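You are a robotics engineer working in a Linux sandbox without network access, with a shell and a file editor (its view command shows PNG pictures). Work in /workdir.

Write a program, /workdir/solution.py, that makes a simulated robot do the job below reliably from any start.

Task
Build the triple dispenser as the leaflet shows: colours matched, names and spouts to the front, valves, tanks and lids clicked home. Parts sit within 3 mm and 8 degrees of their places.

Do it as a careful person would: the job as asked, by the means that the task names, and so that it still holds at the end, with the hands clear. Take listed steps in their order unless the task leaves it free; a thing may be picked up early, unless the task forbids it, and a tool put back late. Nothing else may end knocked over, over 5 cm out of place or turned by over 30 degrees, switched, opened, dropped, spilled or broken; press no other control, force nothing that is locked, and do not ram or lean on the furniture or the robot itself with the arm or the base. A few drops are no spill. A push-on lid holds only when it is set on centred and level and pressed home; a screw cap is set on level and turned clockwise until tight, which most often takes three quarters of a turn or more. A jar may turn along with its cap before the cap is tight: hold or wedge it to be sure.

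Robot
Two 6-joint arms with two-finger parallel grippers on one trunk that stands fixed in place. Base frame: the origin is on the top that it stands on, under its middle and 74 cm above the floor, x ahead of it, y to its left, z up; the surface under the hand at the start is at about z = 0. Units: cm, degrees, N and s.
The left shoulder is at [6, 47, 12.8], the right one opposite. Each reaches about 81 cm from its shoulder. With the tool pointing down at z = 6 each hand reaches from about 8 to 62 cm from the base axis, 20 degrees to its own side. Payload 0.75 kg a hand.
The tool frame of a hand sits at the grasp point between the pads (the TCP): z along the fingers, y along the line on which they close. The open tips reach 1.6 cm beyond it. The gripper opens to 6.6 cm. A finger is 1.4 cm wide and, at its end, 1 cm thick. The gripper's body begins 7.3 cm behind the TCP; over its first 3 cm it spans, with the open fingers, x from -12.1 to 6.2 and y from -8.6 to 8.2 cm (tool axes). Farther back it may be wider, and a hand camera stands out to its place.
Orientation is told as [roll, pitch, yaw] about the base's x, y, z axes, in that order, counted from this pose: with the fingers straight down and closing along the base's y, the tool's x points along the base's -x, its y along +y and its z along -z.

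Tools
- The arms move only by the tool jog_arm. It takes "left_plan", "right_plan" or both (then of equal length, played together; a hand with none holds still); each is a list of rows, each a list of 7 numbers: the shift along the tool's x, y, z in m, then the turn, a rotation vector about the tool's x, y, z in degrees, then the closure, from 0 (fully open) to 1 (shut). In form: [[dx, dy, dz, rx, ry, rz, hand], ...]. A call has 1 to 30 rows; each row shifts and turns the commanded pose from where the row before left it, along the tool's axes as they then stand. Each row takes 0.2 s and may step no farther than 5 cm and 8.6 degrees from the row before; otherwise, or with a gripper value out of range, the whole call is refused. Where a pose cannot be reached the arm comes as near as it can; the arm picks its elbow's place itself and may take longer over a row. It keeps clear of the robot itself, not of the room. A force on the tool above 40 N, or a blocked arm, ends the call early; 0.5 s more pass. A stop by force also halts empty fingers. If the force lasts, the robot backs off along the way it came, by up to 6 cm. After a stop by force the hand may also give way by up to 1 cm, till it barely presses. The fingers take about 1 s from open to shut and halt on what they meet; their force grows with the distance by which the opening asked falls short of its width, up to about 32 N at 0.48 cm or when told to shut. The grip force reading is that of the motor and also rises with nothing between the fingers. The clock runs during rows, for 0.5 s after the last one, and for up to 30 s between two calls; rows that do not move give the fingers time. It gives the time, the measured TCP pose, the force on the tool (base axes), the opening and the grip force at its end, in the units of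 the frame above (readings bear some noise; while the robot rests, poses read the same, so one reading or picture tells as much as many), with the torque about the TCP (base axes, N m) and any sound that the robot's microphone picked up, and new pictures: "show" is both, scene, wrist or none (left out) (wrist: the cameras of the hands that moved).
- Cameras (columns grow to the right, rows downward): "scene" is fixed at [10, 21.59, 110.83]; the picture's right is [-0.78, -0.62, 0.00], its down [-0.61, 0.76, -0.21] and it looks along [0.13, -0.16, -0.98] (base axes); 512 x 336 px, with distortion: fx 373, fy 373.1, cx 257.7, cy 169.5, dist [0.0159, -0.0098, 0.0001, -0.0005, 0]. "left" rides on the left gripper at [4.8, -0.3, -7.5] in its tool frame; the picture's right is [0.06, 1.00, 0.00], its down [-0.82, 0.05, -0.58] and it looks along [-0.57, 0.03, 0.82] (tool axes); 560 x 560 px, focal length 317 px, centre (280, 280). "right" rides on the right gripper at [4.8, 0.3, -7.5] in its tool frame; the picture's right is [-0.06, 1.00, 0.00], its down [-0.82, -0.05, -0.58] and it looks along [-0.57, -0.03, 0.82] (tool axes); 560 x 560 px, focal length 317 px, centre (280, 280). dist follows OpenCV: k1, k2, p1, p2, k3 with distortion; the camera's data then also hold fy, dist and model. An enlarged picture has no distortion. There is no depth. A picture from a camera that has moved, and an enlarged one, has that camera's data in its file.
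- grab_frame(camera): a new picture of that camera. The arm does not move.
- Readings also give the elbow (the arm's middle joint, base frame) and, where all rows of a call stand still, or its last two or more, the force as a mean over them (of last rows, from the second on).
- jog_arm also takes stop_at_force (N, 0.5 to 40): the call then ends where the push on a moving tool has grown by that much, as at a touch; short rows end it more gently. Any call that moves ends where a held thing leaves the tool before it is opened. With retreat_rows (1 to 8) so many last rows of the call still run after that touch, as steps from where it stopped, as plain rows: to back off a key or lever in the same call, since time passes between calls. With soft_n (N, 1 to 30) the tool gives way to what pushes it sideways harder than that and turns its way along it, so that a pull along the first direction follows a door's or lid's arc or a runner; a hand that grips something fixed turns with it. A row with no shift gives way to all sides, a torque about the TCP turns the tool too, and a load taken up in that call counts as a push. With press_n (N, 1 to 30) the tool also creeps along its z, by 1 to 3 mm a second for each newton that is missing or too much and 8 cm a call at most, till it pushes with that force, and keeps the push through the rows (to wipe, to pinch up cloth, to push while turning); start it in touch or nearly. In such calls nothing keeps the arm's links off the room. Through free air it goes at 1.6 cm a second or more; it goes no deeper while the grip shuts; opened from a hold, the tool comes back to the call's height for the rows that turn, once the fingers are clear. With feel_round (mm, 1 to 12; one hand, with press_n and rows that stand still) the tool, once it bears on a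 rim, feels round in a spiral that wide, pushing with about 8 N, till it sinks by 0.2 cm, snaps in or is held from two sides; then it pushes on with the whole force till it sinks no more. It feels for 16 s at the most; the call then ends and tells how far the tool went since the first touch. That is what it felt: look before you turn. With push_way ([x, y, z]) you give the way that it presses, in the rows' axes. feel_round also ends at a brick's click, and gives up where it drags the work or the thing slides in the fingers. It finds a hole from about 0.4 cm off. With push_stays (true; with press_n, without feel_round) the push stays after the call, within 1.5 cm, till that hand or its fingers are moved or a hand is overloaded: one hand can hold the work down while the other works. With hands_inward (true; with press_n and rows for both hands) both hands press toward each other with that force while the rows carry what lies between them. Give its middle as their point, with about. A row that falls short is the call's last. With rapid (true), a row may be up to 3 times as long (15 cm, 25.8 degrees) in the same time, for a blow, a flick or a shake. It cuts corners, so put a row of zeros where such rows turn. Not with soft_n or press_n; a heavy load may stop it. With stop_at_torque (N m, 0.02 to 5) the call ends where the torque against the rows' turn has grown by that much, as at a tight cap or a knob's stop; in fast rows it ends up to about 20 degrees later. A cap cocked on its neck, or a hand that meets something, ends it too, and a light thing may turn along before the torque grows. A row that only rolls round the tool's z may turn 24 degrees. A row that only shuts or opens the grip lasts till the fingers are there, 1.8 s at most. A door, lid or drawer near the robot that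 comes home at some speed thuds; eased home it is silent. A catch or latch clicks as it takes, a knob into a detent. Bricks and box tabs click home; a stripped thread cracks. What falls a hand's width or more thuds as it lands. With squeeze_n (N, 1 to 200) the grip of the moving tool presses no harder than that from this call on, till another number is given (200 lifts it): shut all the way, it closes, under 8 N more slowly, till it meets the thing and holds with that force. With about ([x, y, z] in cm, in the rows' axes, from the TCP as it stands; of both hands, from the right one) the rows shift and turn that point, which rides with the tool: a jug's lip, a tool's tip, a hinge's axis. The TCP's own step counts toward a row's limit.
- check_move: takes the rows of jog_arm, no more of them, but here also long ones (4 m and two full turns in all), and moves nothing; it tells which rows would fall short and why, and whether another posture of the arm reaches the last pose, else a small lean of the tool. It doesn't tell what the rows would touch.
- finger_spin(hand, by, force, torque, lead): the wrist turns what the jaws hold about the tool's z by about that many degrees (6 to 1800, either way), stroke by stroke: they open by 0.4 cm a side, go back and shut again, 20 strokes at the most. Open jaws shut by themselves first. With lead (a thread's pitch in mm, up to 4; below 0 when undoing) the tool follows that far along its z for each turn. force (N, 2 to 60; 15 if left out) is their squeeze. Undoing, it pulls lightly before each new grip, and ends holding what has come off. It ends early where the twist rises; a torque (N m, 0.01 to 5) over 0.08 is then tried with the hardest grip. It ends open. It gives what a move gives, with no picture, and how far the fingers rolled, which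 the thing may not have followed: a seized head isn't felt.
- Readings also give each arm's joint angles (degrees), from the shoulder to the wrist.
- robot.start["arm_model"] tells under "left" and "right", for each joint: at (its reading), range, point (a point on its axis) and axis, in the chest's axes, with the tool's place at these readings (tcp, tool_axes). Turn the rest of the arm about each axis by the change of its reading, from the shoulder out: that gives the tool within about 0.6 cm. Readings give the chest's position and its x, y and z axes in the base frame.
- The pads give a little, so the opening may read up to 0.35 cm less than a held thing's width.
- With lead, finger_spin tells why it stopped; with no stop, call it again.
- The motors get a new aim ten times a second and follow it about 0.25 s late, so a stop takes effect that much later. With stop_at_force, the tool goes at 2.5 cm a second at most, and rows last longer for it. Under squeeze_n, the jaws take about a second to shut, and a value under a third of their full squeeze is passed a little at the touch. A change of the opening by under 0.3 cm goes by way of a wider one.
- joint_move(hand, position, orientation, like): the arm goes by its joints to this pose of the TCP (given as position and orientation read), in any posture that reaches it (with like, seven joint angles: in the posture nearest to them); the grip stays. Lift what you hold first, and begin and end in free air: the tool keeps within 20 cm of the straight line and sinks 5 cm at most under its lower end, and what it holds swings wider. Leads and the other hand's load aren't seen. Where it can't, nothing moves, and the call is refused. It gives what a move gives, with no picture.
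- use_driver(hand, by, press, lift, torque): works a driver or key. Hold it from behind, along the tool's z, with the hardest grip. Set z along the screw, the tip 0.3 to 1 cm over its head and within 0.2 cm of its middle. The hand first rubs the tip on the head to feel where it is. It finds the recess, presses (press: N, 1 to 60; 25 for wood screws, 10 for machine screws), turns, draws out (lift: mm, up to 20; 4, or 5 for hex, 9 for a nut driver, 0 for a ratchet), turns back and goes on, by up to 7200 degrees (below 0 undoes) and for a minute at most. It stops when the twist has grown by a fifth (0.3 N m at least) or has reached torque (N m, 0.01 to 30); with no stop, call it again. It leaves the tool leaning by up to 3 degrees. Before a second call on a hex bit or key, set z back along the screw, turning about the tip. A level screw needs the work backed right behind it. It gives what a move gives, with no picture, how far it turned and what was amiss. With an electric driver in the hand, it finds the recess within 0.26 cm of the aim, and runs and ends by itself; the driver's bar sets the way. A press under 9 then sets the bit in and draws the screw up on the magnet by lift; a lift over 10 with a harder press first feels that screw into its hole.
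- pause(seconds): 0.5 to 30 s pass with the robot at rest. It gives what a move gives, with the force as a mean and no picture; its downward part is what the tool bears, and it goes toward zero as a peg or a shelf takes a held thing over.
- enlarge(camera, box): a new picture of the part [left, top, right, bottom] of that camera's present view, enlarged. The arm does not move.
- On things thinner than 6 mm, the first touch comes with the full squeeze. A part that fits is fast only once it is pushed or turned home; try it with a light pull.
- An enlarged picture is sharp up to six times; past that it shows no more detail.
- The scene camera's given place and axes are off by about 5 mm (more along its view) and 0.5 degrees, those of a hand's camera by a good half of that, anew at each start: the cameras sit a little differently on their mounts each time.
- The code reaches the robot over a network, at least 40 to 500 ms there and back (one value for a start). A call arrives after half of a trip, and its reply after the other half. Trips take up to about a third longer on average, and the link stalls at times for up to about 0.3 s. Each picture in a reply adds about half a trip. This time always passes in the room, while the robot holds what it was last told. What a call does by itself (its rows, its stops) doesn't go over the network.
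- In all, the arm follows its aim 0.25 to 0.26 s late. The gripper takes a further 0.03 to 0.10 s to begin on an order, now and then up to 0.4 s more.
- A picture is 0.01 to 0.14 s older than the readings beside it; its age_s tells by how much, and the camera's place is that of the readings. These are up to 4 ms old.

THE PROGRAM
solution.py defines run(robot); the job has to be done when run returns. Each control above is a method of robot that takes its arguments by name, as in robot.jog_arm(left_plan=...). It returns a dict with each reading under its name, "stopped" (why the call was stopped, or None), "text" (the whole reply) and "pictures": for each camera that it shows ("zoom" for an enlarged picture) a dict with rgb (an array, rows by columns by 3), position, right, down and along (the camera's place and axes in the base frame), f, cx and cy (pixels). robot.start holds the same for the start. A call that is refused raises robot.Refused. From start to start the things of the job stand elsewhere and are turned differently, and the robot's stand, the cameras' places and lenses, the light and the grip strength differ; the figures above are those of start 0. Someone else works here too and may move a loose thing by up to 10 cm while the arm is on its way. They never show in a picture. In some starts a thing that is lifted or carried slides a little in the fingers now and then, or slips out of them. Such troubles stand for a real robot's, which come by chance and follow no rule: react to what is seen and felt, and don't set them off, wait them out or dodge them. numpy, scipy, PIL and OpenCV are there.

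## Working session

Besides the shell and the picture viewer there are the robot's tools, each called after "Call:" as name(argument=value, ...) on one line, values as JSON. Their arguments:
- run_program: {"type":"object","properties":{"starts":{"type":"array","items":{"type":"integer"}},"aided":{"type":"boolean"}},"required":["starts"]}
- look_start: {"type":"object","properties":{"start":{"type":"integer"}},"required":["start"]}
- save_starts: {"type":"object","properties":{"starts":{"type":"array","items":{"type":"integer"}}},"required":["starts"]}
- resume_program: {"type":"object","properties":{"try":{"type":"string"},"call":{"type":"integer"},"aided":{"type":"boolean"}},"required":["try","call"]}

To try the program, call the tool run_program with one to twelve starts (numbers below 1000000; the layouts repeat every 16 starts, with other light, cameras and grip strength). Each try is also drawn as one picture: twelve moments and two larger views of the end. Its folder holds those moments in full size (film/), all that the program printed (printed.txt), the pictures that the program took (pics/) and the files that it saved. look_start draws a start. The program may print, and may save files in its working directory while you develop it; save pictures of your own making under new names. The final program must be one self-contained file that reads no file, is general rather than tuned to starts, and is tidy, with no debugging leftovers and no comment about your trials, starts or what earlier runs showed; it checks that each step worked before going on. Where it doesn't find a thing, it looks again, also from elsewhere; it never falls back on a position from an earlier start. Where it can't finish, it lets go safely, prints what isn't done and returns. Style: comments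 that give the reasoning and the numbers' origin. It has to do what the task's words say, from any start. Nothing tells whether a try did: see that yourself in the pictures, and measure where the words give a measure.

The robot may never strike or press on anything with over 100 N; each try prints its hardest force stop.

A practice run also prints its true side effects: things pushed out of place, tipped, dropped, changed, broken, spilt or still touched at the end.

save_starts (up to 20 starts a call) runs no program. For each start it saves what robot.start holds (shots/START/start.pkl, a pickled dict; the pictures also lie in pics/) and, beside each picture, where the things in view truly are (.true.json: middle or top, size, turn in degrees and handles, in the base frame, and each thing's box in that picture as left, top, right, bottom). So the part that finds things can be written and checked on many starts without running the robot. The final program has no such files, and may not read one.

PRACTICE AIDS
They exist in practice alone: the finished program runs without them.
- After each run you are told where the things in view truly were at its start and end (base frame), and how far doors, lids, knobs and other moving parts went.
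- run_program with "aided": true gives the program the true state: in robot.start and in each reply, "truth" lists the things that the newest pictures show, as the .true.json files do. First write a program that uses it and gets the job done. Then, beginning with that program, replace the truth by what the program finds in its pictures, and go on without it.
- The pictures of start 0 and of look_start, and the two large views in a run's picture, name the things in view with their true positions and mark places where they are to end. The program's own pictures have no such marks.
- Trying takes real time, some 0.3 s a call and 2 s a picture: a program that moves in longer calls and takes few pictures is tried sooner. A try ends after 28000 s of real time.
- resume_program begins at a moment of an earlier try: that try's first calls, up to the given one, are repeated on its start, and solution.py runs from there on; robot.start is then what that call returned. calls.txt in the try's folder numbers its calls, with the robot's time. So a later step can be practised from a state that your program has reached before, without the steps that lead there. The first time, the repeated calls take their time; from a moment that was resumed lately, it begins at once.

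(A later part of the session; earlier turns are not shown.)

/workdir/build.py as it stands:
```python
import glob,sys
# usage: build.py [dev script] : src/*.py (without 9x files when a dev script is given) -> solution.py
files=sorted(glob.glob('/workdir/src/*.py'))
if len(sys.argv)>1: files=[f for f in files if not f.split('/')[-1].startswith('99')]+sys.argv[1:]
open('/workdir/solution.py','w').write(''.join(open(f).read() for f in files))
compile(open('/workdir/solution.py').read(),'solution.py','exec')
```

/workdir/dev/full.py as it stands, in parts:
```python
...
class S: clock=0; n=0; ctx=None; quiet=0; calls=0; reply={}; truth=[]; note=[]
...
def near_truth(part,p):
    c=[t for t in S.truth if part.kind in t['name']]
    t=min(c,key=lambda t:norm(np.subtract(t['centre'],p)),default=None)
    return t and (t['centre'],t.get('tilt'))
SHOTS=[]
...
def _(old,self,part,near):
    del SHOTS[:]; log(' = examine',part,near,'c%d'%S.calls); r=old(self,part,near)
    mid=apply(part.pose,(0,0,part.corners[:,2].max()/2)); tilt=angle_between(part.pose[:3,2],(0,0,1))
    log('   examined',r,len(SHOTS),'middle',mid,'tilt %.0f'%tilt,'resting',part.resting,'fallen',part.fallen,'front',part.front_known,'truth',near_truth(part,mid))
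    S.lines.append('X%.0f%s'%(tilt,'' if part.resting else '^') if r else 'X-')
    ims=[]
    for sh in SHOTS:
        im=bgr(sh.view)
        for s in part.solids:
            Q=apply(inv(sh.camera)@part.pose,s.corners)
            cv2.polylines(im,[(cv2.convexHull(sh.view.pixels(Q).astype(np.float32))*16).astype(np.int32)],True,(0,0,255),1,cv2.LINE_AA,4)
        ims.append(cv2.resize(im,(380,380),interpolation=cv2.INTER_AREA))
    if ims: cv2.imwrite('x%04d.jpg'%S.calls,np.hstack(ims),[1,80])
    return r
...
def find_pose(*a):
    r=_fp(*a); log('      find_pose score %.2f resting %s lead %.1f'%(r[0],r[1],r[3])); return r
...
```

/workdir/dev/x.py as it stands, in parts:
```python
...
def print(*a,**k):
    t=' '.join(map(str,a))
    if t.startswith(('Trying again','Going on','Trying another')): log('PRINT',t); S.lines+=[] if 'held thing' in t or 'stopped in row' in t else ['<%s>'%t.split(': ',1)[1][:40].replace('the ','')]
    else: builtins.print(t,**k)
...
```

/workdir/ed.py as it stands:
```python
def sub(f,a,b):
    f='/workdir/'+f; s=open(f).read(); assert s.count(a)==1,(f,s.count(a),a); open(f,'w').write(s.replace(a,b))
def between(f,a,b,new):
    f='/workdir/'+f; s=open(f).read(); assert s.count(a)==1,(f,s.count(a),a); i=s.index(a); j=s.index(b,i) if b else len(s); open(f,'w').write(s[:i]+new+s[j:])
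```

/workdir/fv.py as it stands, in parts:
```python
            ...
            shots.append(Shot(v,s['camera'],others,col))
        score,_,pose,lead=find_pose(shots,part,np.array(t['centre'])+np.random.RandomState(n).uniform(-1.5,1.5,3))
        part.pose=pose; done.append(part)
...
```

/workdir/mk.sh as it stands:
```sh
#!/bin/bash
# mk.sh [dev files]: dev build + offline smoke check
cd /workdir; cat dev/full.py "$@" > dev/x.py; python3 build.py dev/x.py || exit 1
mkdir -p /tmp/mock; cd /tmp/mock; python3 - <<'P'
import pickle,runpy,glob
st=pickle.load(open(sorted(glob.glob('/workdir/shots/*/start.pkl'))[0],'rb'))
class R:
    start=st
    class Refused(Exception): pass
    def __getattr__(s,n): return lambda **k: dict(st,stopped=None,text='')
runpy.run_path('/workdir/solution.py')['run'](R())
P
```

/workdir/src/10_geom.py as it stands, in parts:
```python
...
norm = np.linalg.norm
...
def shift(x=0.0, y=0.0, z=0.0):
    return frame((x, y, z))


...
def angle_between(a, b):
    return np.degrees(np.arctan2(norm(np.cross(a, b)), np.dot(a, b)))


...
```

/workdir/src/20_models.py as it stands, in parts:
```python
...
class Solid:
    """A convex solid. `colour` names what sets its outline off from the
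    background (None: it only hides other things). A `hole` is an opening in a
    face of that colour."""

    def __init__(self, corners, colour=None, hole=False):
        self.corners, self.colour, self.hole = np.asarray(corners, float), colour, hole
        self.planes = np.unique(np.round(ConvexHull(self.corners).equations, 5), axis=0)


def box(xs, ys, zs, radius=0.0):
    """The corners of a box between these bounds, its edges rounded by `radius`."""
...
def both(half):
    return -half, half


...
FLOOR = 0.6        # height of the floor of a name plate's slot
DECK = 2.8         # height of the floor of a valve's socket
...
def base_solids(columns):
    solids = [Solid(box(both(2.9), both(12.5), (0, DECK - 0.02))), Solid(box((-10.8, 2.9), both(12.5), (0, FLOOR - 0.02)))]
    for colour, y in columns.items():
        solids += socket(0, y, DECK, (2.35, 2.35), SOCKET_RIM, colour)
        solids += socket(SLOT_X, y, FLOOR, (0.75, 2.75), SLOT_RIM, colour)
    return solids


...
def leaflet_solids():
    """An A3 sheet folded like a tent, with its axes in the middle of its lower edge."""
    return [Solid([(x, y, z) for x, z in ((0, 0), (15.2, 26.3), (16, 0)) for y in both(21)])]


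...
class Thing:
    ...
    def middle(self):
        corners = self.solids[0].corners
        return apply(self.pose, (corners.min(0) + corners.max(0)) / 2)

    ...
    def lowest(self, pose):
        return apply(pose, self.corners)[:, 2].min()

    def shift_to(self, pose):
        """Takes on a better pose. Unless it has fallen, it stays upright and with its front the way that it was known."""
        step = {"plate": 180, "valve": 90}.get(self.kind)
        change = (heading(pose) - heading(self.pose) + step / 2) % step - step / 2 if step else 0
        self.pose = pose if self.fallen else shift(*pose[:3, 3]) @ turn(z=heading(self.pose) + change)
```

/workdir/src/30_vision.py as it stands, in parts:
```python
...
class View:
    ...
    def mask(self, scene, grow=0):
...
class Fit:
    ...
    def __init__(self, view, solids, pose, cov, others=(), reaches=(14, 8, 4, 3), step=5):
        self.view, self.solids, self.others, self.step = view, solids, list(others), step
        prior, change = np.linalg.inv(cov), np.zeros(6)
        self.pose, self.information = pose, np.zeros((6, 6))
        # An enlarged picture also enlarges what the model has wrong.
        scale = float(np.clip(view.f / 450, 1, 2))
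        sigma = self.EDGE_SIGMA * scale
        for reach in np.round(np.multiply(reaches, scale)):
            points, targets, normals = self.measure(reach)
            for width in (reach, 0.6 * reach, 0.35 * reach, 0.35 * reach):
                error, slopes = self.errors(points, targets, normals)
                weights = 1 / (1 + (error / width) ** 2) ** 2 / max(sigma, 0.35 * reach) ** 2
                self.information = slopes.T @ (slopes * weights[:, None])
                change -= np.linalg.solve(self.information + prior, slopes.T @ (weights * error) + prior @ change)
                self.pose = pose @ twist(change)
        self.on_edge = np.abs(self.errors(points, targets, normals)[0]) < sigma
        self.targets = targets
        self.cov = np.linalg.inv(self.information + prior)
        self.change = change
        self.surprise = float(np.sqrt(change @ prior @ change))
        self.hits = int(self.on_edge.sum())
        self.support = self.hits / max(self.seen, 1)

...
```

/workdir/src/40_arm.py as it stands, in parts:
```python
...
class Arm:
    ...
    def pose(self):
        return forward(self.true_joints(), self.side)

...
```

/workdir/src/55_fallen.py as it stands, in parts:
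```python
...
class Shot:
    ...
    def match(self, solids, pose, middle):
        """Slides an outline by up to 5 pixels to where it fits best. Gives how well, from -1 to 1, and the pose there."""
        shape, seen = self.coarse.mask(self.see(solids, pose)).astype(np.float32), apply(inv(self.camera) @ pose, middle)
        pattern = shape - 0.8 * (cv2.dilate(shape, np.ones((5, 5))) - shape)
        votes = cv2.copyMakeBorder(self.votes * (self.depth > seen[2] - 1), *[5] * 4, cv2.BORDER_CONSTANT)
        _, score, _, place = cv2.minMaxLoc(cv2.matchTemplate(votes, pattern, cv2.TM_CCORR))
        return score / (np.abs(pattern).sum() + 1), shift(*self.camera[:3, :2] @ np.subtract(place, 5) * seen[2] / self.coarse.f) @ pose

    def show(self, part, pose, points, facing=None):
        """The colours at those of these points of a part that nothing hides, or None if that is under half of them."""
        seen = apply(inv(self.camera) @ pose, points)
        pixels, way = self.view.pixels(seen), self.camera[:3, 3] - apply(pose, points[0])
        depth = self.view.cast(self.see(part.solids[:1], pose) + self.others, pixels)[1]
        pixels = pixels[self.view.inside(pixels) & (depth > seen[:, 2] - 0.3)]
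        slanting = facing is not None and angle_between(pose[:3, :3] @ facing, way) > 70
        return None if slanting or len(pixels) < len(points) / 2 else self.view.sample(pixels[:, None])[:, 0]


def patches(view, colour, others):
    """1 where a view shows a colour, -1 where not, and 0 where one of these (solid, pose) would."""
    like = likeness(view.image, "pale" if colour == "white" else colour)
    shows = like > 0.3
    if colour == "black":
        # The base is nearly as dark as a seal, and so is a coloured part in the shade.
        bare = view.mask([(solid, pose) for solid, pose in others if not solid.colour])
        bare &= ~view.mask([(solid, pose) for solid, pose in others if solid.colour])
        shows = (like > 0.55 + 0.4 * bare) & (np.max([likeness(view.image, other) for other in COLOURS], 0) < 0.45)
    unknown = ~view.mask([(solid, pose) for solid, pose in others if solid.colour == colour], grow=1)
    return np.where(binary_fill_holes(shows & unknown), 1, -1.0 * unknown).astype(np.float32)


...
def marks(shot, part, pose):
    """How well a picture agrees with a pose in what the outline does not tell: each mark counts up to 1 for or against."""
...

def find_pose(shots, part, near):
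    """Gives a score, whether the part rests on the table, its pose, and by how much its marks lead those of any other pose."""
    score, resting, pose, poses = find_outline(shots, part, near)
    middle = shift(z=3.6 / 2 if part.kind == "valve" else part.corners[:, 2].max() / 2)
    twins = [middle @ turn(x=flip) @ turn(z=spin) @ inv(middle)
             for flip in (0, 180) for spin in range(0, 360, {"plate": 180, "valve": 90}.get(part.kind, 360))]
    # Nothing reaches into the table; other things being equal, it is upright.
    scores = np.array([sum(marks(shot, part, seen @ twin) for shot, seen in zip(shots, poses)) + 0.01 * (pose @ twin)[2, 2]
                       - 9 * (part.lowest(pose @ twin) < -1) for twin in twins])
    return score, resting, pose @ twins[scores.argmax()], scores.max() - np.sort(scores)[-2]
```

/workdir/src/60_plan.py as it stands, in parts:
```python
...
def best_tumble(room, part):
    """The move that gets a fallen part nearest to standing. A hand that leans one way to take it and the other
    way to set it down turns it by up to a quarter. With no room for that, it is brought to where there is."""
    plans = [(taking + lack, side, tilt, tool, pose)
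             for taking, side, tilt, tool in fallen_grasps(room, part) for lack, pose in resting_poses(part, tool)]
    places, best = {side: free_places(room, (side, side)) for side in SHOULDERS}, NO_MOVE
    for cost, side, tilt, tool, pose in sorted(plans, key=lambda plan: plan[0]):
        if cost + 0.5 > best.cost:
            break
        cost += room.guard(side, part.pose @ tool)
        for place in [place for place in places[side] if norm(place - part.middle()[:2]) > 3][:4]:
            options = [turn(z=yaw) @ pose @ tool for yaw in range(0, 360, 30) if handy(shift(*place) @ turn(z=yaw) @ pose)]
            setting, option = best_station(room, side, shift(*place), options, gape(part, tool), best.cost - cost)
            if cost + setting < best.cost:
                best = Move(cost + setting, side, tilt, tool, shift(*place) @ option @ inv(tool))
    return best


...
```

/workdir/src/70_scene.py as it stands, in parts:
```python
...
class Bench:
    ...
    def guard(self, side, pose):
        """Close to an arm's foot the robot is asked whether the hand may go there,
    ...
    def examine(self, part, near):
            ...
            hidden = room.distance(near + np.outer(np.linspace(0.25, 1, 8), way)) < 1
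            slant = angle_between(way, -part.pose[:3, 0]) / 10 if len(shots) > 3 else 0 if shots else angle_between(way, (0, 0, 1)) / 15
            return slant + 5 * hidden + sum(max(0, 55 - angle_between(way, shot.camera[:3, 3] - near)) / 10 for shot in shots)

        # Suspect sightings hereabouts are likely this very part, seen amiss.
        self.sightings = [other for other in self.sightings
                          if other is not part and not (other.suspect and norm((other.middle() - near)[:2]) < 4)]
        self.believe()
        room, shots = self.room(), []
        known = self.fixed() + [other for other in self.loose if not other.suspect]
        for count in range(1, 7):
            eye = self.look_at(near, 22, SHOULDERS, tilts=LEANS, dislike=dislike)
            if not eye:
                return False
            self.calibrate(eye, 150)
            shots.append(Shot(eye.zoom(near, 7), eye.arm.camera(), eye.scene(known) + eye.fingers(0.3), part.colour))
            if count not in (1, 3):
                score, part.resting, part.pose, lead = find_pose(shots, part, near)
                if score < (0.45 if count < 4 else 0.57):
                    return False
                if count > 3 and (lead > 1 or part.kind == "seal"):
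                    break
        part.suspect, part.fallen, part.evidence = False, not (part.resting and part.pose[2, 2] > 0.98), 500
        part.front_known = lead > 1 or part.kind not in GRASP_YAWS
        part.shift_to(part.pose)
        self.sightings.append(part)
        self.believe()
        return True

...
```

```bash
cd /workdir && cat > e.py <<'EOF'
from ed import *
sub('src/20_models.py','''    background (None: it only hides other things). A `hole` is an opening in a
    face of that colour."""

    def __init__(self, corners, colour=None, hole=False):
        self.corners, self.colour, self.hole = np.asarray(corners, float), colour, hole
''','''    background (None: it only hides other things). A `hole` is an opening in a
    face of that colour. A `pale` solid looks white in places."""

    def __init__(self, corners, colour=None, hole=False, pale=False):
        self.corners, self.colour, self.hole, self.pale = np.asarray(corners, float), colour, hole, pale
''')
sub('src/20_models.py','''    solids = [Solid(box(both(2.9), both(12.5), (0, DECK - 0.02))), Solid(box((-10.8, 2.9), both(12.5), (0, FLOOR - 0.02)))]
''','''    solids = [Solid(box(both(2.9), both(12.5), (0, DECK - 0.02))), Solid(box((-10.8, 2.9), both(12.5), (0, FLOOR - 0.02))),
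              Solid(box((-7.6, -2.9), both(12), (0, FLOOR)), pale=True)]     # the steel drip tray
''')
sub('src/20_models.py','''for y in both(21)])]''','''for y in both(21)], pale=True)]''')
sub('src/55_fallen.py','''    unknown = ~view.mask([(solid, pose) for solid, pose in others if solid.colour == colour], grow=1)
''','''    alike = [(solid, pose) for solid, pose in others if solid.colour == colour or (solid.pale and colour == "white")]
    unknown = ~view.mask(alike, grow=1)
''')
sub('src/55_fallen.py','''angle_between(pose[:3, :3] @ facing, way) > 70''','''angle_between(pose[:3, :3] @ facing, way) > (58 if part.kind == "lid" else 70)''')
sub('src/55_fallen.py','''def find_pose(shots, part, near):
    """Gives a score, whether the part rests on the table, its pose, and by how much its marks lead those of any other pose."""
''','''def find_pose(shots, part, near, axis):
    """Gives a score, whether the part rests on the table, its pose, and by how much its marks lead those of
    any other pose. Its axis is expected along `axis`, whose length weighs like that many marks."""
''')
between('src/55_fallen.py','''    # Nothing reaches into the table; other things''','''    return score, resting, pose @ twins''','''    # Nothing reaches into the table.
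    scores = np.array([sum(marks(shot, part, seen @ twin) for shot, seen in zip(shots, poses)) + (pose @ twin)[:3, 2] @ axis
                       - 9 * (part.lowest(pose @ twin) < -1) for twin in twins])
''')
sub('src/70_scene.py','''        room, shots = self.room(), []
''','''        # A part that the hand has laid down most likely still points that way.
        room, shots, axis = self.room(), [], 0.8 * part.pose[:3, 2] if part.fallen else np.array([0, 0, 0.01])
''')
sub('src/70_scene.py','find_pose(shots, part, near)','find_pose(shots, part, near, axis)')
sub('src/70_scene.py','''        part.shift_to(part.pose)
''','''        part.shift_to(shift(z=-part.lowest(part.pose) * part.resting) @ part.pose)
''')
sub('src/60_plan.py','''        cost += room.guard(side, part.pose @ tool)
        for place in [place for place in places[side] if norm(place - part.middle()[:2]) > 3][:4]:
''','''        cost += room.guard(side, part.pose @ tool)
        for place in [place for place in places[side] if norm(place - part.middle()[:2]) > 3 and cost < best.cost][:4]:
''')
sub('src/30_vision.py','''        self.surprise = float(np.sqrt(change @ prior @ change))
''','')
sub('dev/full.py','''    if ims: cv2.imwrite''','''    if ims: pickle.dump((part.kind,part.colour,near,near_truth(part,mid),[(cv2.imencode('.jpg',(sh.view.image*100).clip(0,255).astype(np.uint8),[1,97])[1],sh.view.f,sh.view.centre,sh.camera,[((s.corners,s.colour,s.hole,s.pale),p) for s,p in sh.others]) for sh in SHOTS]),open('x%04d.pkl'%S.calls,'wb'))
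    if ims: cv2.imwrite''')
EOF
python3 e.py && grep -n "surprise" -r src dev/full.py; sed -i 's/np.random.RandomState(n).uniform(-1.5,1.5,3))/np.random.RandomState(n).uniform(-1.5,1.5,3),np.array([0,0,.01]))/' fv.py; ./mk.sh; timeout 500 python3 fv.py lid | cut -c1-150 | tail -8
```

```text
CRASH KeyError('zoom')

owed 0 cpu 13
0.98 23 orange lid score 0.97 lead 4.1 tilt 1/0 [-1.02 -0.77  0.43] low 0.41 2.1s BAD
0.97 24 green lid score 0.97 lead 8.0 tilt 179/180 [-0.28 -0.25  0.41] low 0.37 2.1s 
0.97 25 blue lid score 0.87 lead 6.0 tilt 160/161 [-0.64 -0.30  0.38] low 0.29 3.1s 
0.87 30 blue lid score 0.98 lead 3.0 tilt 0/0 [-0.02 -0.32  0.17] low 0.15 2.2s 
0.98 32 green lid score 0.97 lead 8.0 tilt 180/180 [ 0.09 -0.42  0.40] low 0.38 3.2s 
0.97 39 blue lid score 0.97 lead 8.0 tilt 180/180 [-0.56 -0.36  0.45] low 0.44 2.0s 
0.97 43 green lid score 0.98 lead 4.1 tilt 1/0 [-0.47 -0.53  0.33] low 0.30 2.0s 
0.98 
```

```bash
cd /workdir && sed -i 's/CAP=42/CAP=55/' dev/full.py && ./mk.sh
```

```text
CRASH KeyError('zoom')

owed 0 cpu 15
```

Call:
run_program(starts=[156,157,158,159,160,161,162,163,164,165,166,167])

```text
start 156: the program ran to its end; ended at 1235 s after 738 calls; force stops 0; side effects: none; picture: runs/051_start156/film.png
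truly, at the start (base frame, cm): name plate middle [17.5, 3.0, 1.2], turned -28.0 degrees; rubber seal middle [25.0, 48.5, 0.5], turned 35.0 degrees; strainer middle [50.3, 24.6, 1.5], turned -146.0 degrees; name plate middle [54.1, -11.5, 1.2], turned -109.0 degrees; rubber seal middle [43.5, 23.2, 0.5], turned -110.0 degrees; strainer middle [45.4, 1.8, 1.5], turned -66.0 degrees; name plate middle [23.6, -10.6, 1.2], turned -144.0 degrees; rubber seal middle [21.0, 21.3, 0.5], turned -178.0 degrees; strainer middle [35.1, -21.1, 1.5], turned -72.0 degrees; dosing valve middle [21.7, 37.0, 2.6], turned -4.0 degrees; dispenser tank middle [57.3, 36.2, 4.0], turned -86.0 degrees; tank lid middle [50.7, -29.9, 1.2], turned -25.0 degrees; dosing valve middle [30.9, 30.5, 2.6], turned -103.0 degrees; dispenser tank middle [54.5, 47.3, 4.0], turned -63.0 degrees; tank lid middle [31.9, -9.7, 1.2], turned -67.0 degrees; dosing valve middle [30.3, 39.6, 2.6], turned -79.0 degrees
truly, at the end (base frame, cm): name plate middle [27.3, 18.5, 1.8], turned -90.0 degrees; name plate middle [27.3, 10.0, 1.8], turned -90.0 degrees; rubber seal middle [36.5, 10.0, 6.9], turned 166.0 degrees; strainer middle [36.5, 9.9, 14.1], turned -107.0 degrees; name plate middle [27.3, 1.5, 1.8], turned -90.0 degrees; dosing valve middle [35.2, 18.5, 5.4], turned -90.0 degrees; dispenser tank middle [36.5, 18.5, 10.4], turned -121.0 degrees; tank lid middle [36.5, 18.5, 14.8], turned 72.0 degrees; dosing valve middle [35.2, 10.0, 5.4], turned -90.0 degrees; dispenser tank middle [36.5, 10.0, 10.4], turned -126.0 degrees; tank lid middle [36.5, 10.0, 14.9], turned -108.0 degrees; dosing valve middle [35.2, 1.5, 5.4], turned -90.0 degrees; dispenser tank middle [36.5, 1.5, 10.4], turned -153.0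 degrees; tank lid middle [36.5, 1.5, 14.8], turned -124.0 degrees
base [36.59  9.71 -0.08 -0.26] n 18 least 20 fronts? 0 t 110.0
The dispenser is built.
g.pla r-16 x3; !val c227 ; <left arm ended early: out of reach, >; g.tan l0 | TOPt snap, pop . PINCHv snap; str r-40 pop | PINCHv snap; o.lid r-16 | TOPl . . snap, pop . PINCHv snap
owed 0 cpu 228

start 157: the program ran to its end; ended at 1245 s after 675 calls; force stops 0; side effects: none; picture: runs/051_start157/film.png
truly, at the start (base frame, cm): name plate middle [43.3, 13.6, 1.2], turned -69.0 degrees; rubber seal middle [53.4, -2.1, 0.5], turned -44.0 degrees; strainer middle [48.5, -9.3, 1.5], turned 121.0 degrees; name plate middle [56.3, -18.7, 1.2], turned 40.0 degrees; rubber seal middle [48.9, 22.4, 0.5], turned -58.0 degrees; strainer middle [53.0, -34.3, 1.5], turned -77.0 degrees; name plate middle [47.0, -26.5, 1.2], turned 141.0 degrees; rubber seal middle [53.0, 28.5, 0.5], turned 157.0 degrees; strainer middle [46.0, 3.6, 1.5], turned 178.0 degrees; dosing valve middle [23.9, 47.5, 2.6], turned -80.0 degrees; dispenser tank middle [40.8, 42.3, 4.0], turned -4.0 degrees; tank lid middle [27.4, -18.0, 1.2], turned 84.0 degrees; dosing valve middle [32.2, 31.1, 2.6], turned -66.0 degrees; dispenser tank middle [51.3, 48.7, 4.0], turned 9.0 degrees; tank lid middle [39.8, -10.7, 1.2], turned -81.0 degrees; dosing valve middle [17.7, 28.5, 2.6], turned -62.0 degrees
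truly, at the end (base frame, cm): name plate middle [27.3, 18.5, 1.8], turned -90.0 degrees; rubber seal middle [36.5, 1.5, 6.9], turned -20.0 degrees; name plate middle [27.3, 10.0, 1.8], turned -90.0 degrees; name plate middle [27.3, 1.5, 1.8], turned -90.0 degrees; strainer middle [36.5, 18.5, 14.1], turned 157.0 degrees; dosing valve middle [35.2, 18.5, 5.4], turned -90.0 degrees; dispenser tank middle [36.5, 18.5, 10.4], turned -46.0 degrees; tank lid middle [36.5, 18.5, 14.8], turned 105.0 degrees; dosing valve middle [35.2, 10.0, 5.4], turned -90.0 degrees; dispenser tank middle [36.5, 10.0, 10.4], turned -48.0 degrees; tank lid middle [36.5, 10.0, 14.8], turned -120.0 degrees; dosing valve middle [35.2, 1.5, 5.4], turned -90.0 degrees; dispenser tank middle [36.5, 1.5, 10.4], turned -116.0 degrees; tank lid middle [36.5, 1.5, 14.8], turned -39.0 degrees
base [36.25 10.16 -0.01  0.05] n 18 least 15 fronts? 0 t 117.2
The dispenser is built.
o.pla r0 x2 wedge1; g.pla l0 wedge1; g.tan l0 | TOPt snap, pop . PINCHv snap; o.lid r-16 | TOPl snap, pop . PINCHv snap
owed 0 cpu 212

start 158: the program ran to its end; ended at 1165 s after 734 calls; force stops 0; side effects: none; picture: runs/051_start158/film.png
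truly, at the start (base frame, cm): name plate middle [15.1, -24.1, 1.2], turned -147.0 degrees; rubber seal middle [40.6, 28.3, 0.5], turned -116.0 degrees; strainer middle [46.2, 16.9, 1.5], turned 22.0 degrees; name plate middle [42.3, -16.9, 1.2], turned 66.0 degrees; rubber seal middle [11.9, 35.0, 0.5], turned -78.0 degrees; strainer middle [57.7, -28.2, 1.5], turned -150.0 degrees; name plate middle [44.9, 2.1, 1.2], turned -71.0 degrees; rubber seal middle [58.1, 47.8, 0.5], turned 65.0 degrees; strainer middle [19.5, -5.0, 1.5], turned -97.0 degrees; dosing valve middle [25.8, 50.2, 2.6], turned -136.0 degrees; dispenser tank middle [42.0, 37.5, 4.0], turned -177.0 degrees; tank lid middle [43.5, -36.8, 1.2], turned 82.0 degrees; dosing valve middle [24.8, 27.8, 2.6], turned -59.0 degrees; dispenser tank middle [46.9, 47.7, 4.0], turned -87.0 degrees; tank lid middle [35.2, -13.8, 1.2], turned 34.0 degrees; dosing valve middle [30.8, 38.3, 2.6], turned -82.0 degrees
truly, at the end (base frame, cm): name plate middle [27.3, 18.5, 1.8], turned -90.0 degrees; name plate middle [27.3, 10.0, 1.8], turned -90.0 degrees; rubber seal middle [36.5, 1.5, 6.9], turned 24.0 degrees; name plate middle [27.3, 1.5, 1.8], turned -90.0 degrees; dosing valve middle [35.2, 18.5, 5.4], turned -91.0 degrees; dispenser tank middle [36.5, 18.5, 10.4], turned 163.0 degrees; tank lid middle [36.5, 18.5, 14.8], turned -171.0 degrees; dosing valve middle [35.2, 10.0, 5.4], turned -90.0 degrees; dispenser tank middle [36.5, 10.0, 10.4], turned -148.0 degrees; tank lid middle [36.5, 10.0, 14.8], turned 55.0 degrees; dosing valve middle [35.2, 1.5, 5.4], turned -90.0 degrees; dispenser tank middle [36.5, 1.5, 10.4], turned -155.0 degrees; tank lid middle [36.5, 1.5, 14.8], turned 121.0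 degrees
base [36.81 10.20 -0.07  0.62] n 18 least 10 fronts? 0 t 102.4
The dispenser is built.
!val c192 ; <blue valve is not where it was.>; b.tan l0 wedge1 | TOPt . snap, pop . PINCHv snap; o.tan l-8 pop | TOPt snap, snap .; !str c520 ; <strainer is not where it was.>; o.lid r-16 | TOPl . snap, pop . PINCHv snap
owed 0 cpu 240

start 159: the program ran to its end; ended at 1191 s after 749 calls; force stops 0; side effects: none; picture: runs/051_start159/film.png
truly, at the start (base frame, cm): name plate middle [44.7, 4.0, 1.2], turned 117.0 degrees; rubber seal middle [39.5, 3.3, 0.5], turned -15.0 degrees; strainer middle [12.9, 10.2, 1.5], turned -65.0 degrees; name plate middle [46.2, -26.2, 1.2], turned -56.0 degrees; rubber seal middle [43.2, 22.0, 0.5], turned 27.0 degrees; strainer middle [26.4, -26.0, 1.5], turned -171.0 degrees; name plate middle [57.2, -13.1, 1.2], turned 23.0 degrees; rubber seal middle [51.1, 44.5, 0.5], turned 177.0 degrees; strainer middle [19.8, -18.2, 1.5], turned 87.0 degrees; dosing valve middle [34.9, 56.4, 2.6], turned 133.0 degrees; dispenser tank middle [35.9, 41.4, 4.0], turned -92.0 degrees; tank lid middle [33.3, -23.3, 1.2], turned -90.0 degrees; dosing valve middle [12.9, 32.7, 2.6], turned -90.0 degrees; dispenser tank middle [47.9, 51.1, 4.0], turned -98.0 degrees; tank lid middle [40.9, -4.6, 1.2], turned -84.0 degrees; dosing valve middle [19.8, 47.3, 2.6], turned -121.0 degrees
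truly, at the end (base frame, cm): name plate middle [22.3, 23.5, 1.8], turned -90.0 degrees; name plate middle [22.3, 15.0, 1.8], turned -90.0 degrees; rubber seal middle [31.5, 6.5, 6.9], turned 8.0 degrees; name plate middle [22.3, 6.5, 1.8], turned -90.0 degrees; rubber seal middle [31.5, 15.0, 6.9], turned -163.0 degrees; dosing valve middle [30.2, 23.5, 5.4], turned -90.0 degrees; dispenser tank middle [31.5, 23.5, 10.4], turned -112.0 degrees; tank lid middle [31.5, 23.5, 14.8], turned -8.0 degrees; dosing valve middle [30.2, 15.0, 5.4], turned -90.0 degrees; dispenser tank middle [31.5, 15.0, 10.4], turned -153.0 degrees; tank lid middle [31.5, 15.0, 14.8], turned -60.0 degrees; dosing valve middle [30.2, 6.5, 5.4], turned -90.0 degrees; dispenser tank middle [31.5, 6.5, 10.4], turned -135.0 degrees; tank lid middle [31.5, 6.5, 14.8], turned 46.0 degrees
base [32.05 14.75 -0.08  0.64] n 18 least 18 fronts? 0 t 103.4
The dispenser is built.
o.pla l0 wedge0; !val c254 ; <there is no room for hand at gre>; sea l0 pop wedge1 | PINCHv snap; b.tan l0 | TOPt snap, pop . PINCHv snap
owed 0 cpu 219

start 160: the program ran to its end; ended at 1100 s after 687 calls; force stops 0; side effects: none; picture: runs/051_start160/film.png
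truly, at the start (base frame, cm): name plate middle [15.7, -16.6, 1.2], turned 131.0 degrees; rubber seal middle [16.5, 18.6, 0.5], turned 110.0 degrees; strainer middle [23.8, 10.5, 1.5], turned 38.0 degrees; name plate middle [49.2, -20.2, 1.2], turned -143.0 degrees; rubber seal middle [49.0, 7.9, 0.5], turned -74.0 degrees; strainer middle [49.9, -0.7, 1.5], turned -83.0 degrees; name plate middle [52.6, -6.6, 1.2], turned -10.0 degrees; rubber seal middle [32.6, 40.7, 0.5], turned -85.0 degrees; strainer middle [38.5, -18.6, 1.5], turned -115.0 degrees; dosing valve middle [31.1, 49.5, 2.6], turned 72.0 degrees; dispenser tank middle [40.4, 32.2, 4.0], turned -92.0 degrees; tank lid middle [38.9, -28.6, 1.2], turned 55.0 degrees; dosing valve middle [30.9, 30.4, 2.6], turned -95.0 degrees; dispenser tank middle [51.8, 42.2, 4.0], turned -171.0 degrees; tank lid middle [41.2, -9.5, 1.2], turned -82.0 degrees; dosing valve middle [40.6, 40.3, 2.6], turned -96.0 degrees
truly, at the end (base frame, cm): name plate middle [27.3, 18.5, 1.8], turned -90.0 degrees; name plate middle [27.3, 10.0, 1.8], turned -90.0 degrees; rubber seal middle [36.5, 1.5, 6.9], turned -96.0 degrees; name plate middle [27.3, 1.5, 1.8], turned -90.0 degrees; dosing valve middle [35.2, 18.5, 5.4], turned -90.0 degrees; dispenser tank middle [36.5, 18.5, 10.4], turned -107.0 degrees; tank lid middle [36.5, 18.5, 14.8], turned 152.0 degrees; dosing valve middle [35.2, 10.0, 5.4], turned -90.0 degrees; dispenser tank middle [36.5, 10.0, 10.4], turned 130.0 degrees; tank lid middle [36.5, 10.0, 14.8], turned -14.0 degrees; dosing valve middle [35.2, 1.5, 5.4], turned -90.0 degrees; dispenser tank middle [36.5, 1.5, 10.4], turned -140.0 degrees; tank lid middle [36.5, 1.5, 14.8], turned -99.0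 degrees
base [36.16 10.10 -0.17  0.41] n 18 least 18 fronts? 2 t 107.5
The dispenser is built.
o.pla r-16 wedge1; o.lid r-16 | TOPl . snap, pop . PINCHv snap; !lid c574 ; <green lid is not where it was.>
owed 0 cpu 245

start 161: the program ran to its end; ended at 1159 s after 721 calls; force stops 0; side effects: none; picture: runs/051_start161/film.png
truly, at the start (base frame, cm): name plate middle [16.1, -18.5, 1.2], turned 119.0 degrees; rubber seal middle [39.6, 12.6, 0.5], turned 169.0 degrees; strainer middle [20.7, -26.2, 1.5], turned -81.0 degrees; name plate middle [11.8, -29.9, 1.2], turned -66.0 degrees; rubber seal middle [28.7, 42.5, 0.5], turned 70.0 degrees; strainer middle [44.3, -15.2, 1.5], turned -53.0 degrees; name plate middle [28.1, -16.0, 1.2], turned 112.0 degrees; rubber seal middle [44.1, 44.1, 0.5], turned 79.0 degrees; strainer middle [56.9, -20.2, 1.5], turned 43.0 degrees; dosing valve middle [26.4, 50.3, 2.6], turned 126.0 degrees; dispenser tank middle [40.8, 33.2, 4.0], turned -65.0 degrees; tank lid middle [46.6, -33.4, 1.2], turned -57.0 degrees; dosing valve middle [31.5, 24.4, 2.6], turned -70.0 degrees; dispenser tank middle [55.1, 39.7, 4.0], turned 177.0 degrees; tank lid middle [36.6, -16.0, 1.2], turned -91.0 degrees; dosing valve middle [21.9, 35.2, 2.6], turned -110.0 degrees
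truly, at the end (base frame, cm): name plate middle [22.3, 13.5, 1.8], turned -90.0 degrees; name plate middle [22.3, 5.0, 1.8], turned -90.0 degrees; name plate middle [22.3, -3.5, 1.8], turned -90.0 degrees; dosing valve middle [30.2, 13.5, 5.4], turned -90.0 degrees; dispenser tank middle [31.5, 13.5, 10.4], turned -117.0 degrees; tank lid middle [31.5, 13.5, 14.8], turned 43.0 degrees; dosing valve middle [30.2, 5.0, 5.4], turned -90.0 degrees; dispenser tank middle [31.5, 5.0, 10.4], turned 117.0 degrees; tank lid middle [31.5, 5.0, 14.8], turned -109.0 degrees; dosing valve middle [30.2, -3.5, 5.4], turned -90.0 degrees; dispenser tank middle [31.5, -3.5, 10.4], turned -120.0 degrees; tank lid middle [31.5, -3.5, 14.8], turned -37.0 degrees
base [31.49  4.96 -0.01  0.10] n 18 least 17 fronts? 2 t 102.3
The dispenser is built.
!tan c377 ; X0; o.lid r0 | TOPl . . . snap, pop . PINCHv snap; b.lid r-40 x2 | TOPl . snap, pop . PINCHv snap
owed 0 cpu 226

start 162: the program ran to its end; ended at 1195 s after 713 calls; force stops 0; side effects: none; picture: runs/051_start162/film.png
truly, at the start (base frame, cm): name plate middle [41.2, 0.3, 1.2], turned -171.0 degrees; rubber seal middle [59.3, 54.8, 0.5], turned 147.0 degrees; strainer middle [50.4, -15.5, 1.5], turned -110.0 degrees; name plate middle [16.5, -9.5, 1.2], turned 164.0 degrees; rubber seal middle [47.3, 29.0, 0.5], turned -23.0 degrees; strainer middle [44.7, -25.7, 1.5], turned -166.0 degrees; name plate middle [42.3, 5.5, 1.2], turned 2.0 degrees; rubber seal middle [47.2, 59.6, 0.5], turned 26.0 degrees; strainer middle [47.7, -7.2, 1.5], turned 91.0 degrees; dosing valve middle [26.6, 56.5, 2.6], turned -108.0 degrees; dispenser tank middle [34.0, 42.4, 4.0], turned -87.0 degrees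; tank lid middle [25.7, -23.2, 1.2], turned -142.0 degrees; dosing valve middle [17.6, 32.8, 2.6], turned -79.0 degrees; dispenser tank middle [48.1, 44.1, 4.0], turned -105.0 degrees; tank lid middle [26.4, -5.5, 1.2], turned -80.0 degrees; dosing valve middle [21.9, 43.6, 2.6], turned -81.0 degrees
truly, at the end (base frame, cm): name plate middle [22.3, 23.5, 1.8], turned -90.0 degrees; name plate middle [22.3, 15.0, 1.8], turned -90.0 degrees; rubber seal middle [31.5, 6.5, 6.9], turned -44.0 degrees; name plate middle [22.3, 6.5, 1.8], turned -90.0 degrees; dosing valve middle [30.2, 23.5, 5.4], turned -90.0 degrees; dispenser tank middle [31.5, 23.5, 10.4], turned -115.0 degrees; tank lid middle [31.5, 23.5, 14.8], turned -60.0 degrees; dosing valve middle [30.2, 15.0, 5.4], turned -90.0 degrees; dispenser tank middle [31.5, 15.0, 10.4], turned -166.0 degrees; tank lid middle [31.5, 15.0, 14.8], turned -52.0 degrees; dosing valve middle [30.2, 6.5, 5.4], turned -90.0 degrees; dispenser tank middle [31.5, 6.5, 10.4], turned -158.0 degrees; tank lid middle [31.5, 6.5, 14.9], turned -83.0 degrees
base [31.62 15.20 -0.04  0.02] n 18 least 10 fronts? 0 t 108.0
The dispenser is built.
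o.pla l0 wedge1; sea l0 wedge1; g.tan l0 | TOPt . . snap, pop . PINCHv snap; !str c448 ; <strainer is not where it was.>
owed 0 cpu 227

start 163: the program ran to its end; ended at 1293 s after 798 calls; force stops 0; side effects: none; picture: runs/051_start163/film.png
truly, at the start (base frame, cm): name plate middle [25.9, -28.7, 1.2], turned 62.0 degrees; rubber seal middle [53.4, 49.4, 0.5], turned 150.0 degrees; strainer middle [20.1, 6.1, 1.5], turned -56.0 degrees; name plate middle [51.5, -9.8, 1.2], turned 132.0 degrees; rubber seal middle [37.2, 27.1, 0.5], turned 146.0 degrees; strainer middle [46.7, 18.3, 1.5], turned -60.0 degrees; name plate middle [51.8, -3.0, 1.2], turned -152.0 degrees; rubber seal middle [38.0, 34.9, 0.5], turned 89.0 degrees; strainer middle [56.8, -18.5, 1.5], turned 5.0 degrees; dosing valve middle [19.6, 38.5, 2.6], turned -64.0 degrees; dispenser tank middle [47.5, 38.3, 4.0], turned -104.0 degrees; tank lid middle [43.0, -30.0, 1.2], turned 62.0 degrees; dosing valve middle [28.7, 29.0, 2.6], turned -72.0 degrees; dispenser tank middle [34.9, 54.8, 4.0], turned -98.0 degrees; tank lid middle [43.9, -4.4, 1.2], turned -117.0 degrees; dosing valve middle [36.1, 41.7, 2.6], turned -74.0 degrees
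truly, at the end (base frame, cm): name plate middle [27.3, 18.5, 1.8], turned -90.0 degrees; rubber seal middle [36.5, 1.5, 6.9], turned 91.0 degrees; name plate middle [27.3, 10.0, 1.8], turned -90.0 degrees; rubber seal middle [36.5, 10.0, 6.9], turned 129.0 degrees; name plate middle [27.3, 1.5, 1.8], turned -90.0 degrees; dosing valve middle [35.2, 18.5, 5.4], turned -90.0 degrees; dispenser tank middle [36.5, 18.5, 10.4], turned -123.0 degrees; tank lid middle [36.5, 18.5, 14.8], turned 164.0 degrees; dosing valve middle [35.2, 10.0, 5.4], turned -90.0 degrees; dispenser tank middle [36.5, 10.0, 10.4], turned -179.0 degrees; tank lid middle [36.5, 10.0, 14.8], turned -155.0 degrees; dosing valve middle [35.2, 1.5, 5.4], turned -90.0 degrees; dispenser tank middle [36.5, 1.5, 10.4], turned -109.0 degrees; tank lid middle [36.5, 1.5, 14.8], turned 117.0 degrees
base [36.88  9.74  0.08 -0.53] n 18 least 15 fronts? 0 t 112.1
The dispenser is built.
o.pla r-16 wedge1; b.pla l0 wedge1; !pla c145 ; <green plate is not where it was.>; !val c209 ; <there is no room for hand at blu>; !sea c384 ; <there is no room for hand at sea>; g.tan l0 | TOPt snap, pop . PINCHv snap; o.tan l-8 | TOPt . . . snap, pop . PINCHv snap
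owed 0 cpu 253

start 164: the program ran to its end; ended at 1079 s after 691 calls; force stops 0; side effects: none; picture: runs/051_start164/film.png
truly, at the start (base frame, cm): name plate middle [32.7, -19.8, 1.2], turned 107.0 degrees; rubber seal middle [33.3, 56.7, 0.5], turned 90.0 degrees; strainer middle [22.1, -27.9, 1.5], turned -103.0 degrees; name plate middle [19.8, -14.7, 1.2], turned -59.0 degrees; rubber seal middle [18.3, 8.4, 0.5], turned 143.0 degrees; strainer middle [53.4, -28.7, 1.5], turned -129.0 degrees; name plate middle [46.2, -7.8, 1.2], turned -81.0 degrees; rubber seal middle [44.7, 24.4, 0.5], turned -62.0 degrees; strainer middle [49.9, 8.5, 1.5], turned -125.0 degrees; dosing valve middle [22.1, 50.5, 2.6], turned -78.0 degrees; dispenser tank middle [42.4, 39.6, 4.0], turned -62.0 degrees; tank lid middle [40.8, -30.7, 1.2], turned 103.0 degrees; dosing valve middle [21.3, 26.7, 2.6], turned -96.0 degrees; dispenser tank middle [47.5, 51.0, 4.0], turned -162.0 degrees; tank lid middle [29.5, -11.2, 1.2], turned -14.0 degrees; dosing valve middle [29.7, 37.5, 2.6], turned -121.0 degrees
truly, at the end (base frame, cm): name plate middle [27.3, 18.5, 1.8], turned -90.0 degrees; name plate middle [27.3, 10.0, 1.8], turned -90.0 degrees; rubber seal middle [36.5, 1.5, 6.9], turned 163.0 degrees; name plate middle [27.3, 1.5, 1.8], turned -90.0 degrees; dosing valve middle [35.2, 18.5, 5.4], turned -90.0 degrees; dispenser tank middle [36.5, 18.5, 10.4], turned -85.0 degrees; tank lid middle [36.5, 18.5, 14.8], turned -158.0 degrees; dosing valve middle [35.2, 10.0, 5.4], turned -90.0 degrees; dispenser tank middle [36.5, 10.0, 10.4], turned 155.0 degrees; tank lid middle [36.5, 10.0, 14.8], turned -29.0 degrees; dosing valve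 middle [35.2, 1.5, 5.4], turned -90.0 degrees; dispenser tank middle [36.5, 1.5, 10.4], turned 40.0 degrees; tank lid middle [36.5, 1.5, 14.8], turned -113.0 degrees
base [36.79  9.51 -0.08 -0.32] n 18 least 15 fronts? 2 t 98.7
The dispenser is built.
!pla c119 ; <blue plate is not where it was.>; b.tan l0 | TOPt . snap, pop . PINCHv snap; o.tan l-8 | TOPt snap, pop . PINCHv snap; b.lid l0 | TOPl . snap, pop . PINCHv snap
owed 0 cpu 212

start 165: the program ran to its end; ended at 1460 s after 739 calls; force stops 0; side effects: none; picture: runs/051_start165/film.png
truly, at the start (base frame, cm): name plate middle [14.1, -26.2, 1.2], turned -143.0 degrees; rubber seal middle [17.3, 15.7, 0.5], turned -140.0 degrees; strainer middle [17.5, -2.9, 1.5], turned -115.0 degrees; name plate middle [45.7, -29.6, 1.2], turned -103.0 degrees; rubber seal middle [50.7, 24.9, 0.5], turned -133.0 degrees; strainer middle [51.9, -5.5, 1.5], turned 165.0 degrees; name plate middle [54.3, -13.4, 1.2], turned 102.0 degrees; rubber seal middle [19.4, 24.3, 0.5], turned 120.0 degrees; strainer middle [60.3, -12.2, 1.5], turned -9.0 degrees; dosing valve middle [19.7, 40.0, 2.6], turned -124.0 degrees; dispenser tank middle [45.4, 39.7, 4.0], turned -64.0 degrees; tank lid middle [29.3, -22.6, 1.2], turned 87.0 degrees; dosing valve middle [30.4, 30.7, 2.6], turned -94.0 degrees; dispenser tank middle [51.0, 51.0, 4.0], turned -111.0 degrees; tank lid middle [32.2, -13.1, 1.2], turned -77.0 degrees; dosing valve middle [32.5, 44.5, 2.6], turned 21.0 degrees
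truly, at the end (base frame, cm): name plate middle [27.2, 18.5, 1.8], turned -90.0 degrees; name plate middle [27.3, 10.1, 1.8], turned -90.0 degrees; name plate middle [27.3, 1.5, 1.8], turned -90.0 degrees; rubber seal middle [36.5, 1.5, 6.9], turned 120.0 degrees; dosing valve middle [35.2, 18.5, 5.4], turned -90.0 degrees; dispenser tank middle [36.5, 18.5, 10.4], turned -103.0 degrees; tank lid middle [36.5, 18.5, 14.8], turned 166.0 degrees; dosing valve middle [35.2, 10.0, 5.4], turned -90.0 degrees; dispenser tank middle [36.5, 10.0, 10.4], turned -174.0 degrees; tank lid middle [36.5, 10.0, 14.8], turned -55.0 degrees; dosing valve middle [35.2, 1.5, 5.4], turned -90.0 degrees; dispenser tank middle [36.5, 1.5, 10.4], turned -130.0 degrees; tank lid middle [36.5, 1.5, 14.8], turned 45.0 degrees
base [36.18 10.16 -0.08  0.87] n 18 least 19 fronts? 1 t 121.7
The dispenser is built.
o.val l0 x3 snap; b.tan l0 | TOPt . snap, pop . PINCHv snap; o.lid r-16 | TOPl snap, pop . PINCHv snap; g.lid l-24 | TOPl . . . snap, pop . PINCHv snap
owed 0 cpu 218

start 166: the program ran to its end; ended at 1447 s after 754 calls; force stops 0; side effects: none; picture: runs/051_start166/film.png
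truly, at the start (base frame, cm): name plate middle [21.3, 1.8, 1.2], turned 176.0 degrees; rubber seal middle [21.4, -14.1, 0.5], turned 20.0 degrees; strainer middle [62.9, -25.4, 1.5], turned -171.0 degrees; name plate middle [14.0, -7.1, 1.2], turned -82.0 degrees; rubber seal middle [22.0, -3.5, 0.5], turned -147.0 degrees; strainer middle [44.5, 2.5, 1.5], turned -62.0 degrees; name plate middle [59.2, -17.5, 1.2], turned 41.0 degrees; rubber seal middle [44.2, 11.0, 0.5], turned 52.0 degrees; strainer middle [31.0, -25.8, 1.5], turned -126.0 degrees; dosing valve middle [34.2, 40.4, 2.6], turned -105.0 degrees; dispenser tank middle [39.7, 29.1, 4.0], turned -65.0 degrees; tank lid middle [37.8, -44.0, 1.2], turned 33.0 degrees; dosing valve middle [23.3, 19.3, 2.6], turned -84.0 degrees; dispenser tank middle [47.2, 38.1, 4.0], turned -124.0 degrees; tank lid middle [45.0, -14.1, 1.2], turned -109.0 degrees; dosing valve middle [26.4, 28.2, 2.6], turned -104.0 degrees
truly, at the end (base frame, cm): name plate middle [27.3, 8.5, 1.8], turned -90.0 degrees; name plate middle [27.3, 0.0, 1.8], turned -90.0 degrees; name plate middle [27.3, -8.5, 1.8], turned -90.0 degrees; dosing valve middle [35.2, 8.5, 5.4], turned -90.0 degrees; dispenser tank middle [36.5, 8.5, 10.4], turned -106.0 degrees; tank lid middle [36.5, 8.5, 14.8], turned 32.0 degrees; dosing valve middle [35.2, 0.0, 5.4], turned -90.0 degrees; dispenser tank middle [36.5, 0.0, 10.4], turned 87.0 degrees; tank lid middle [36.5, 0.0, 14.8], turned -149.0 degrees; dosing valve middle [35.2, -8.5, 5.4], turned -90.0 degrees; dispenser tank middle [36.5, -8.5, 10.4], turned 149.0 degrees; tank lid middle [36.5, -8.5, 14.8], turned 114.0 degrees
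base [36.43  0.18 -0.11  0.14] n 18 least 17 fronts? 1 t 119.5
The dispenser is built.
o.pla r-16 x2 wedge1; sea r0 x2 pop | PINCHv snap; !tan c408 thud; X90; X0
owed 0 cpu 255

start 167: the program ran to its end; ended at 1217 s after 721 calls; force stops 0; side effects: none; picture: runs/051_start167/film.png
truly, at the start (base frame, cm): name plate middle [41.3, -1.7, 1.2], turned 35.0 degrees; rubber seal middle [54.4, 49.4, 0.5], turned 102.0 degrees; strainer middle [18.9, -25.4, 1.5], turned -148.0 degrees; name plate middle [39.6, -17.1, 1.2], turned -85.0 degrees; rubber seal middle [49.1, 40.0, 0.5], turned -53.0 degrees; strainer middle [42.2, 16.5, 1.5], turned -70.0 degrees; name plate middle [53.7, -23.6, 1.2], turned 4.0 degrees; rubber seal middle [34.0, 50.5, 0.5], turned 107.0 degrees; strainer middle [23.6, -4.8, 1.5], turned -179.0 degrees; dosing valve middle [19.5, 52.2, 2.6], turned -107.0 degrees; dispenser tank middle [33.5, 41.5, 4.0], turned -85.0 degrees; tank lid middle [36.0, -26.0, 1.2], turned -84.0 degrees; dosing valve middle [21.8, 34.7, 2.6], turned -66.0 degrees; dispenser tank middle [34.8, 59.5, 4.0], turned -91.0 degrees; tank lid middle [31.9, -5.5, 1.2], turned -83.0 degrees; dosing valve middle [23.0, 44.3, 2.6], turned -97.0 degrees
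truly, at the end (base frame, cm): name plate middle [22.3, 23.5, 1.8], turned -90.0 degrees; name plate middle [22.3, 15.0, 1.8], turned -90.0 degrees; name plate middle [22.3, 6.5, 1.8], turned -90.0 degrees; dosing valve middle [30.2, 23.5, 5.4], turned -90.0 degrees; dispenser tank middle [31.5, 23.5, 10.4], turned -110.0 degrees; tank lid middle [31.5, 23.5, 14.8], turned -5.0 degrees; dosing valve middle [30.2, 15.0, 5.4], turned -90.0 degrees; dispenser tank middle [31.5, 15.0, 10.4], turned 179.0 degrees; tank lid middle [31.5, 15.0, 14.8], turned -64.0 degrees; dosing valve middle [30.2, 6.5, 5.4], turned -90.0 degrees; dispenser tank middle [31.5, 6.5, 10.4], turned -142.0 degrees; tank lid middle [31.5, 6.5, 14.8], turned -18.0 degrees
base [31.68 15.35 -0.03  0.22] n 18 least 16 fronts? 1 t 105.0
The dispenser is built.
!tan c376 ; X0; g.lid l-8 | TOPl snap, pop . PINCHv snap
owed 0 cpu 218
```

```bash
cd /workdir; rm -rf src_v5; cp -r src src_v5; for s in 156 162; do grep LINES runs/051_start$s/detail.txt | sed 's/.*sea [lr]-*[0-9]*;//' | cut -c1-420; done; python3 - <<'EOF'
import glob,re,collections
C=collections.Counter()
for f in sorted(glob.glob('/workdir/runs/051*/detail.txt')):
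    l=[x for x in open(f) if x.startswith('LINES')][0]
    for it in l[6:].strip().split('; '):
        m=re.match(r'(\w)\.(tan|lid) ([lr])(-?\d+)(.*)',it)
        if m and 'relay' not in it: C[m[2],m[3]+m[4] if 0 else '', 'ingrip' if 'snap' in m[5].split('|')[0] else 'tap%d'%m[5].split('PINCH')[0].count('.'),'pop' in it]+=1
for k in sorted(C): print(k,C[k])
EOF
```

```text
 b.tan l0 | TOPt snap .; g.tan l0 | TOPt snap, pop . PINCHv snap; o.tan l-8 | TOPt . snap .; str l0 x2; str r-16; str r-40 pop | PINCHv snap; o.lid r-16 | TOPl . . snap, pop . PINCHv snap; b.lid r0 relay; b.lid l0 | TOPl . snap .; g.lid l-24 | TOPl snap .
 o.tan l0 | TOPt snap .; b.tan l0 | TOPt snap .; g.tan l0 | TOPt . . snap, pop . PINCHv snap; !str c448 ; <strainer is not where it was.>; str r0 relay; str r-24 x2; str l0; str r-40; g.lid l0 x2 | TOPl snap .; o.lid l-24 x2 | TOPl . snap .; b.lid r0 relay; b.lid l0 | TOPl . . . snap .
('lid', '', 'tap1', False) 12
('lid', '', 'tap1', True) 3
('lid', '', 'tap2', False) 11
('lid', '', 'tap2', True) 4
('lid', '', 'tap3', False) 1
('lid', '', 'tap3', True) 1
('lid', '', 'tap4', False) 2
('lid', '', 'tap4', True) 2
('tan', '', 'tap1', False) 16
('tan', '', 'tap1', True) 6
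('tan', '', 'tap2', False) 5
('tan', '', 'tap2', True) 3
('tan', '', 'tap3', False) 1
('tan', '', 'tap3', True) 1
('tan', '', 'tap4', False) 3
('tan', '', 'tap4', True) 1
```

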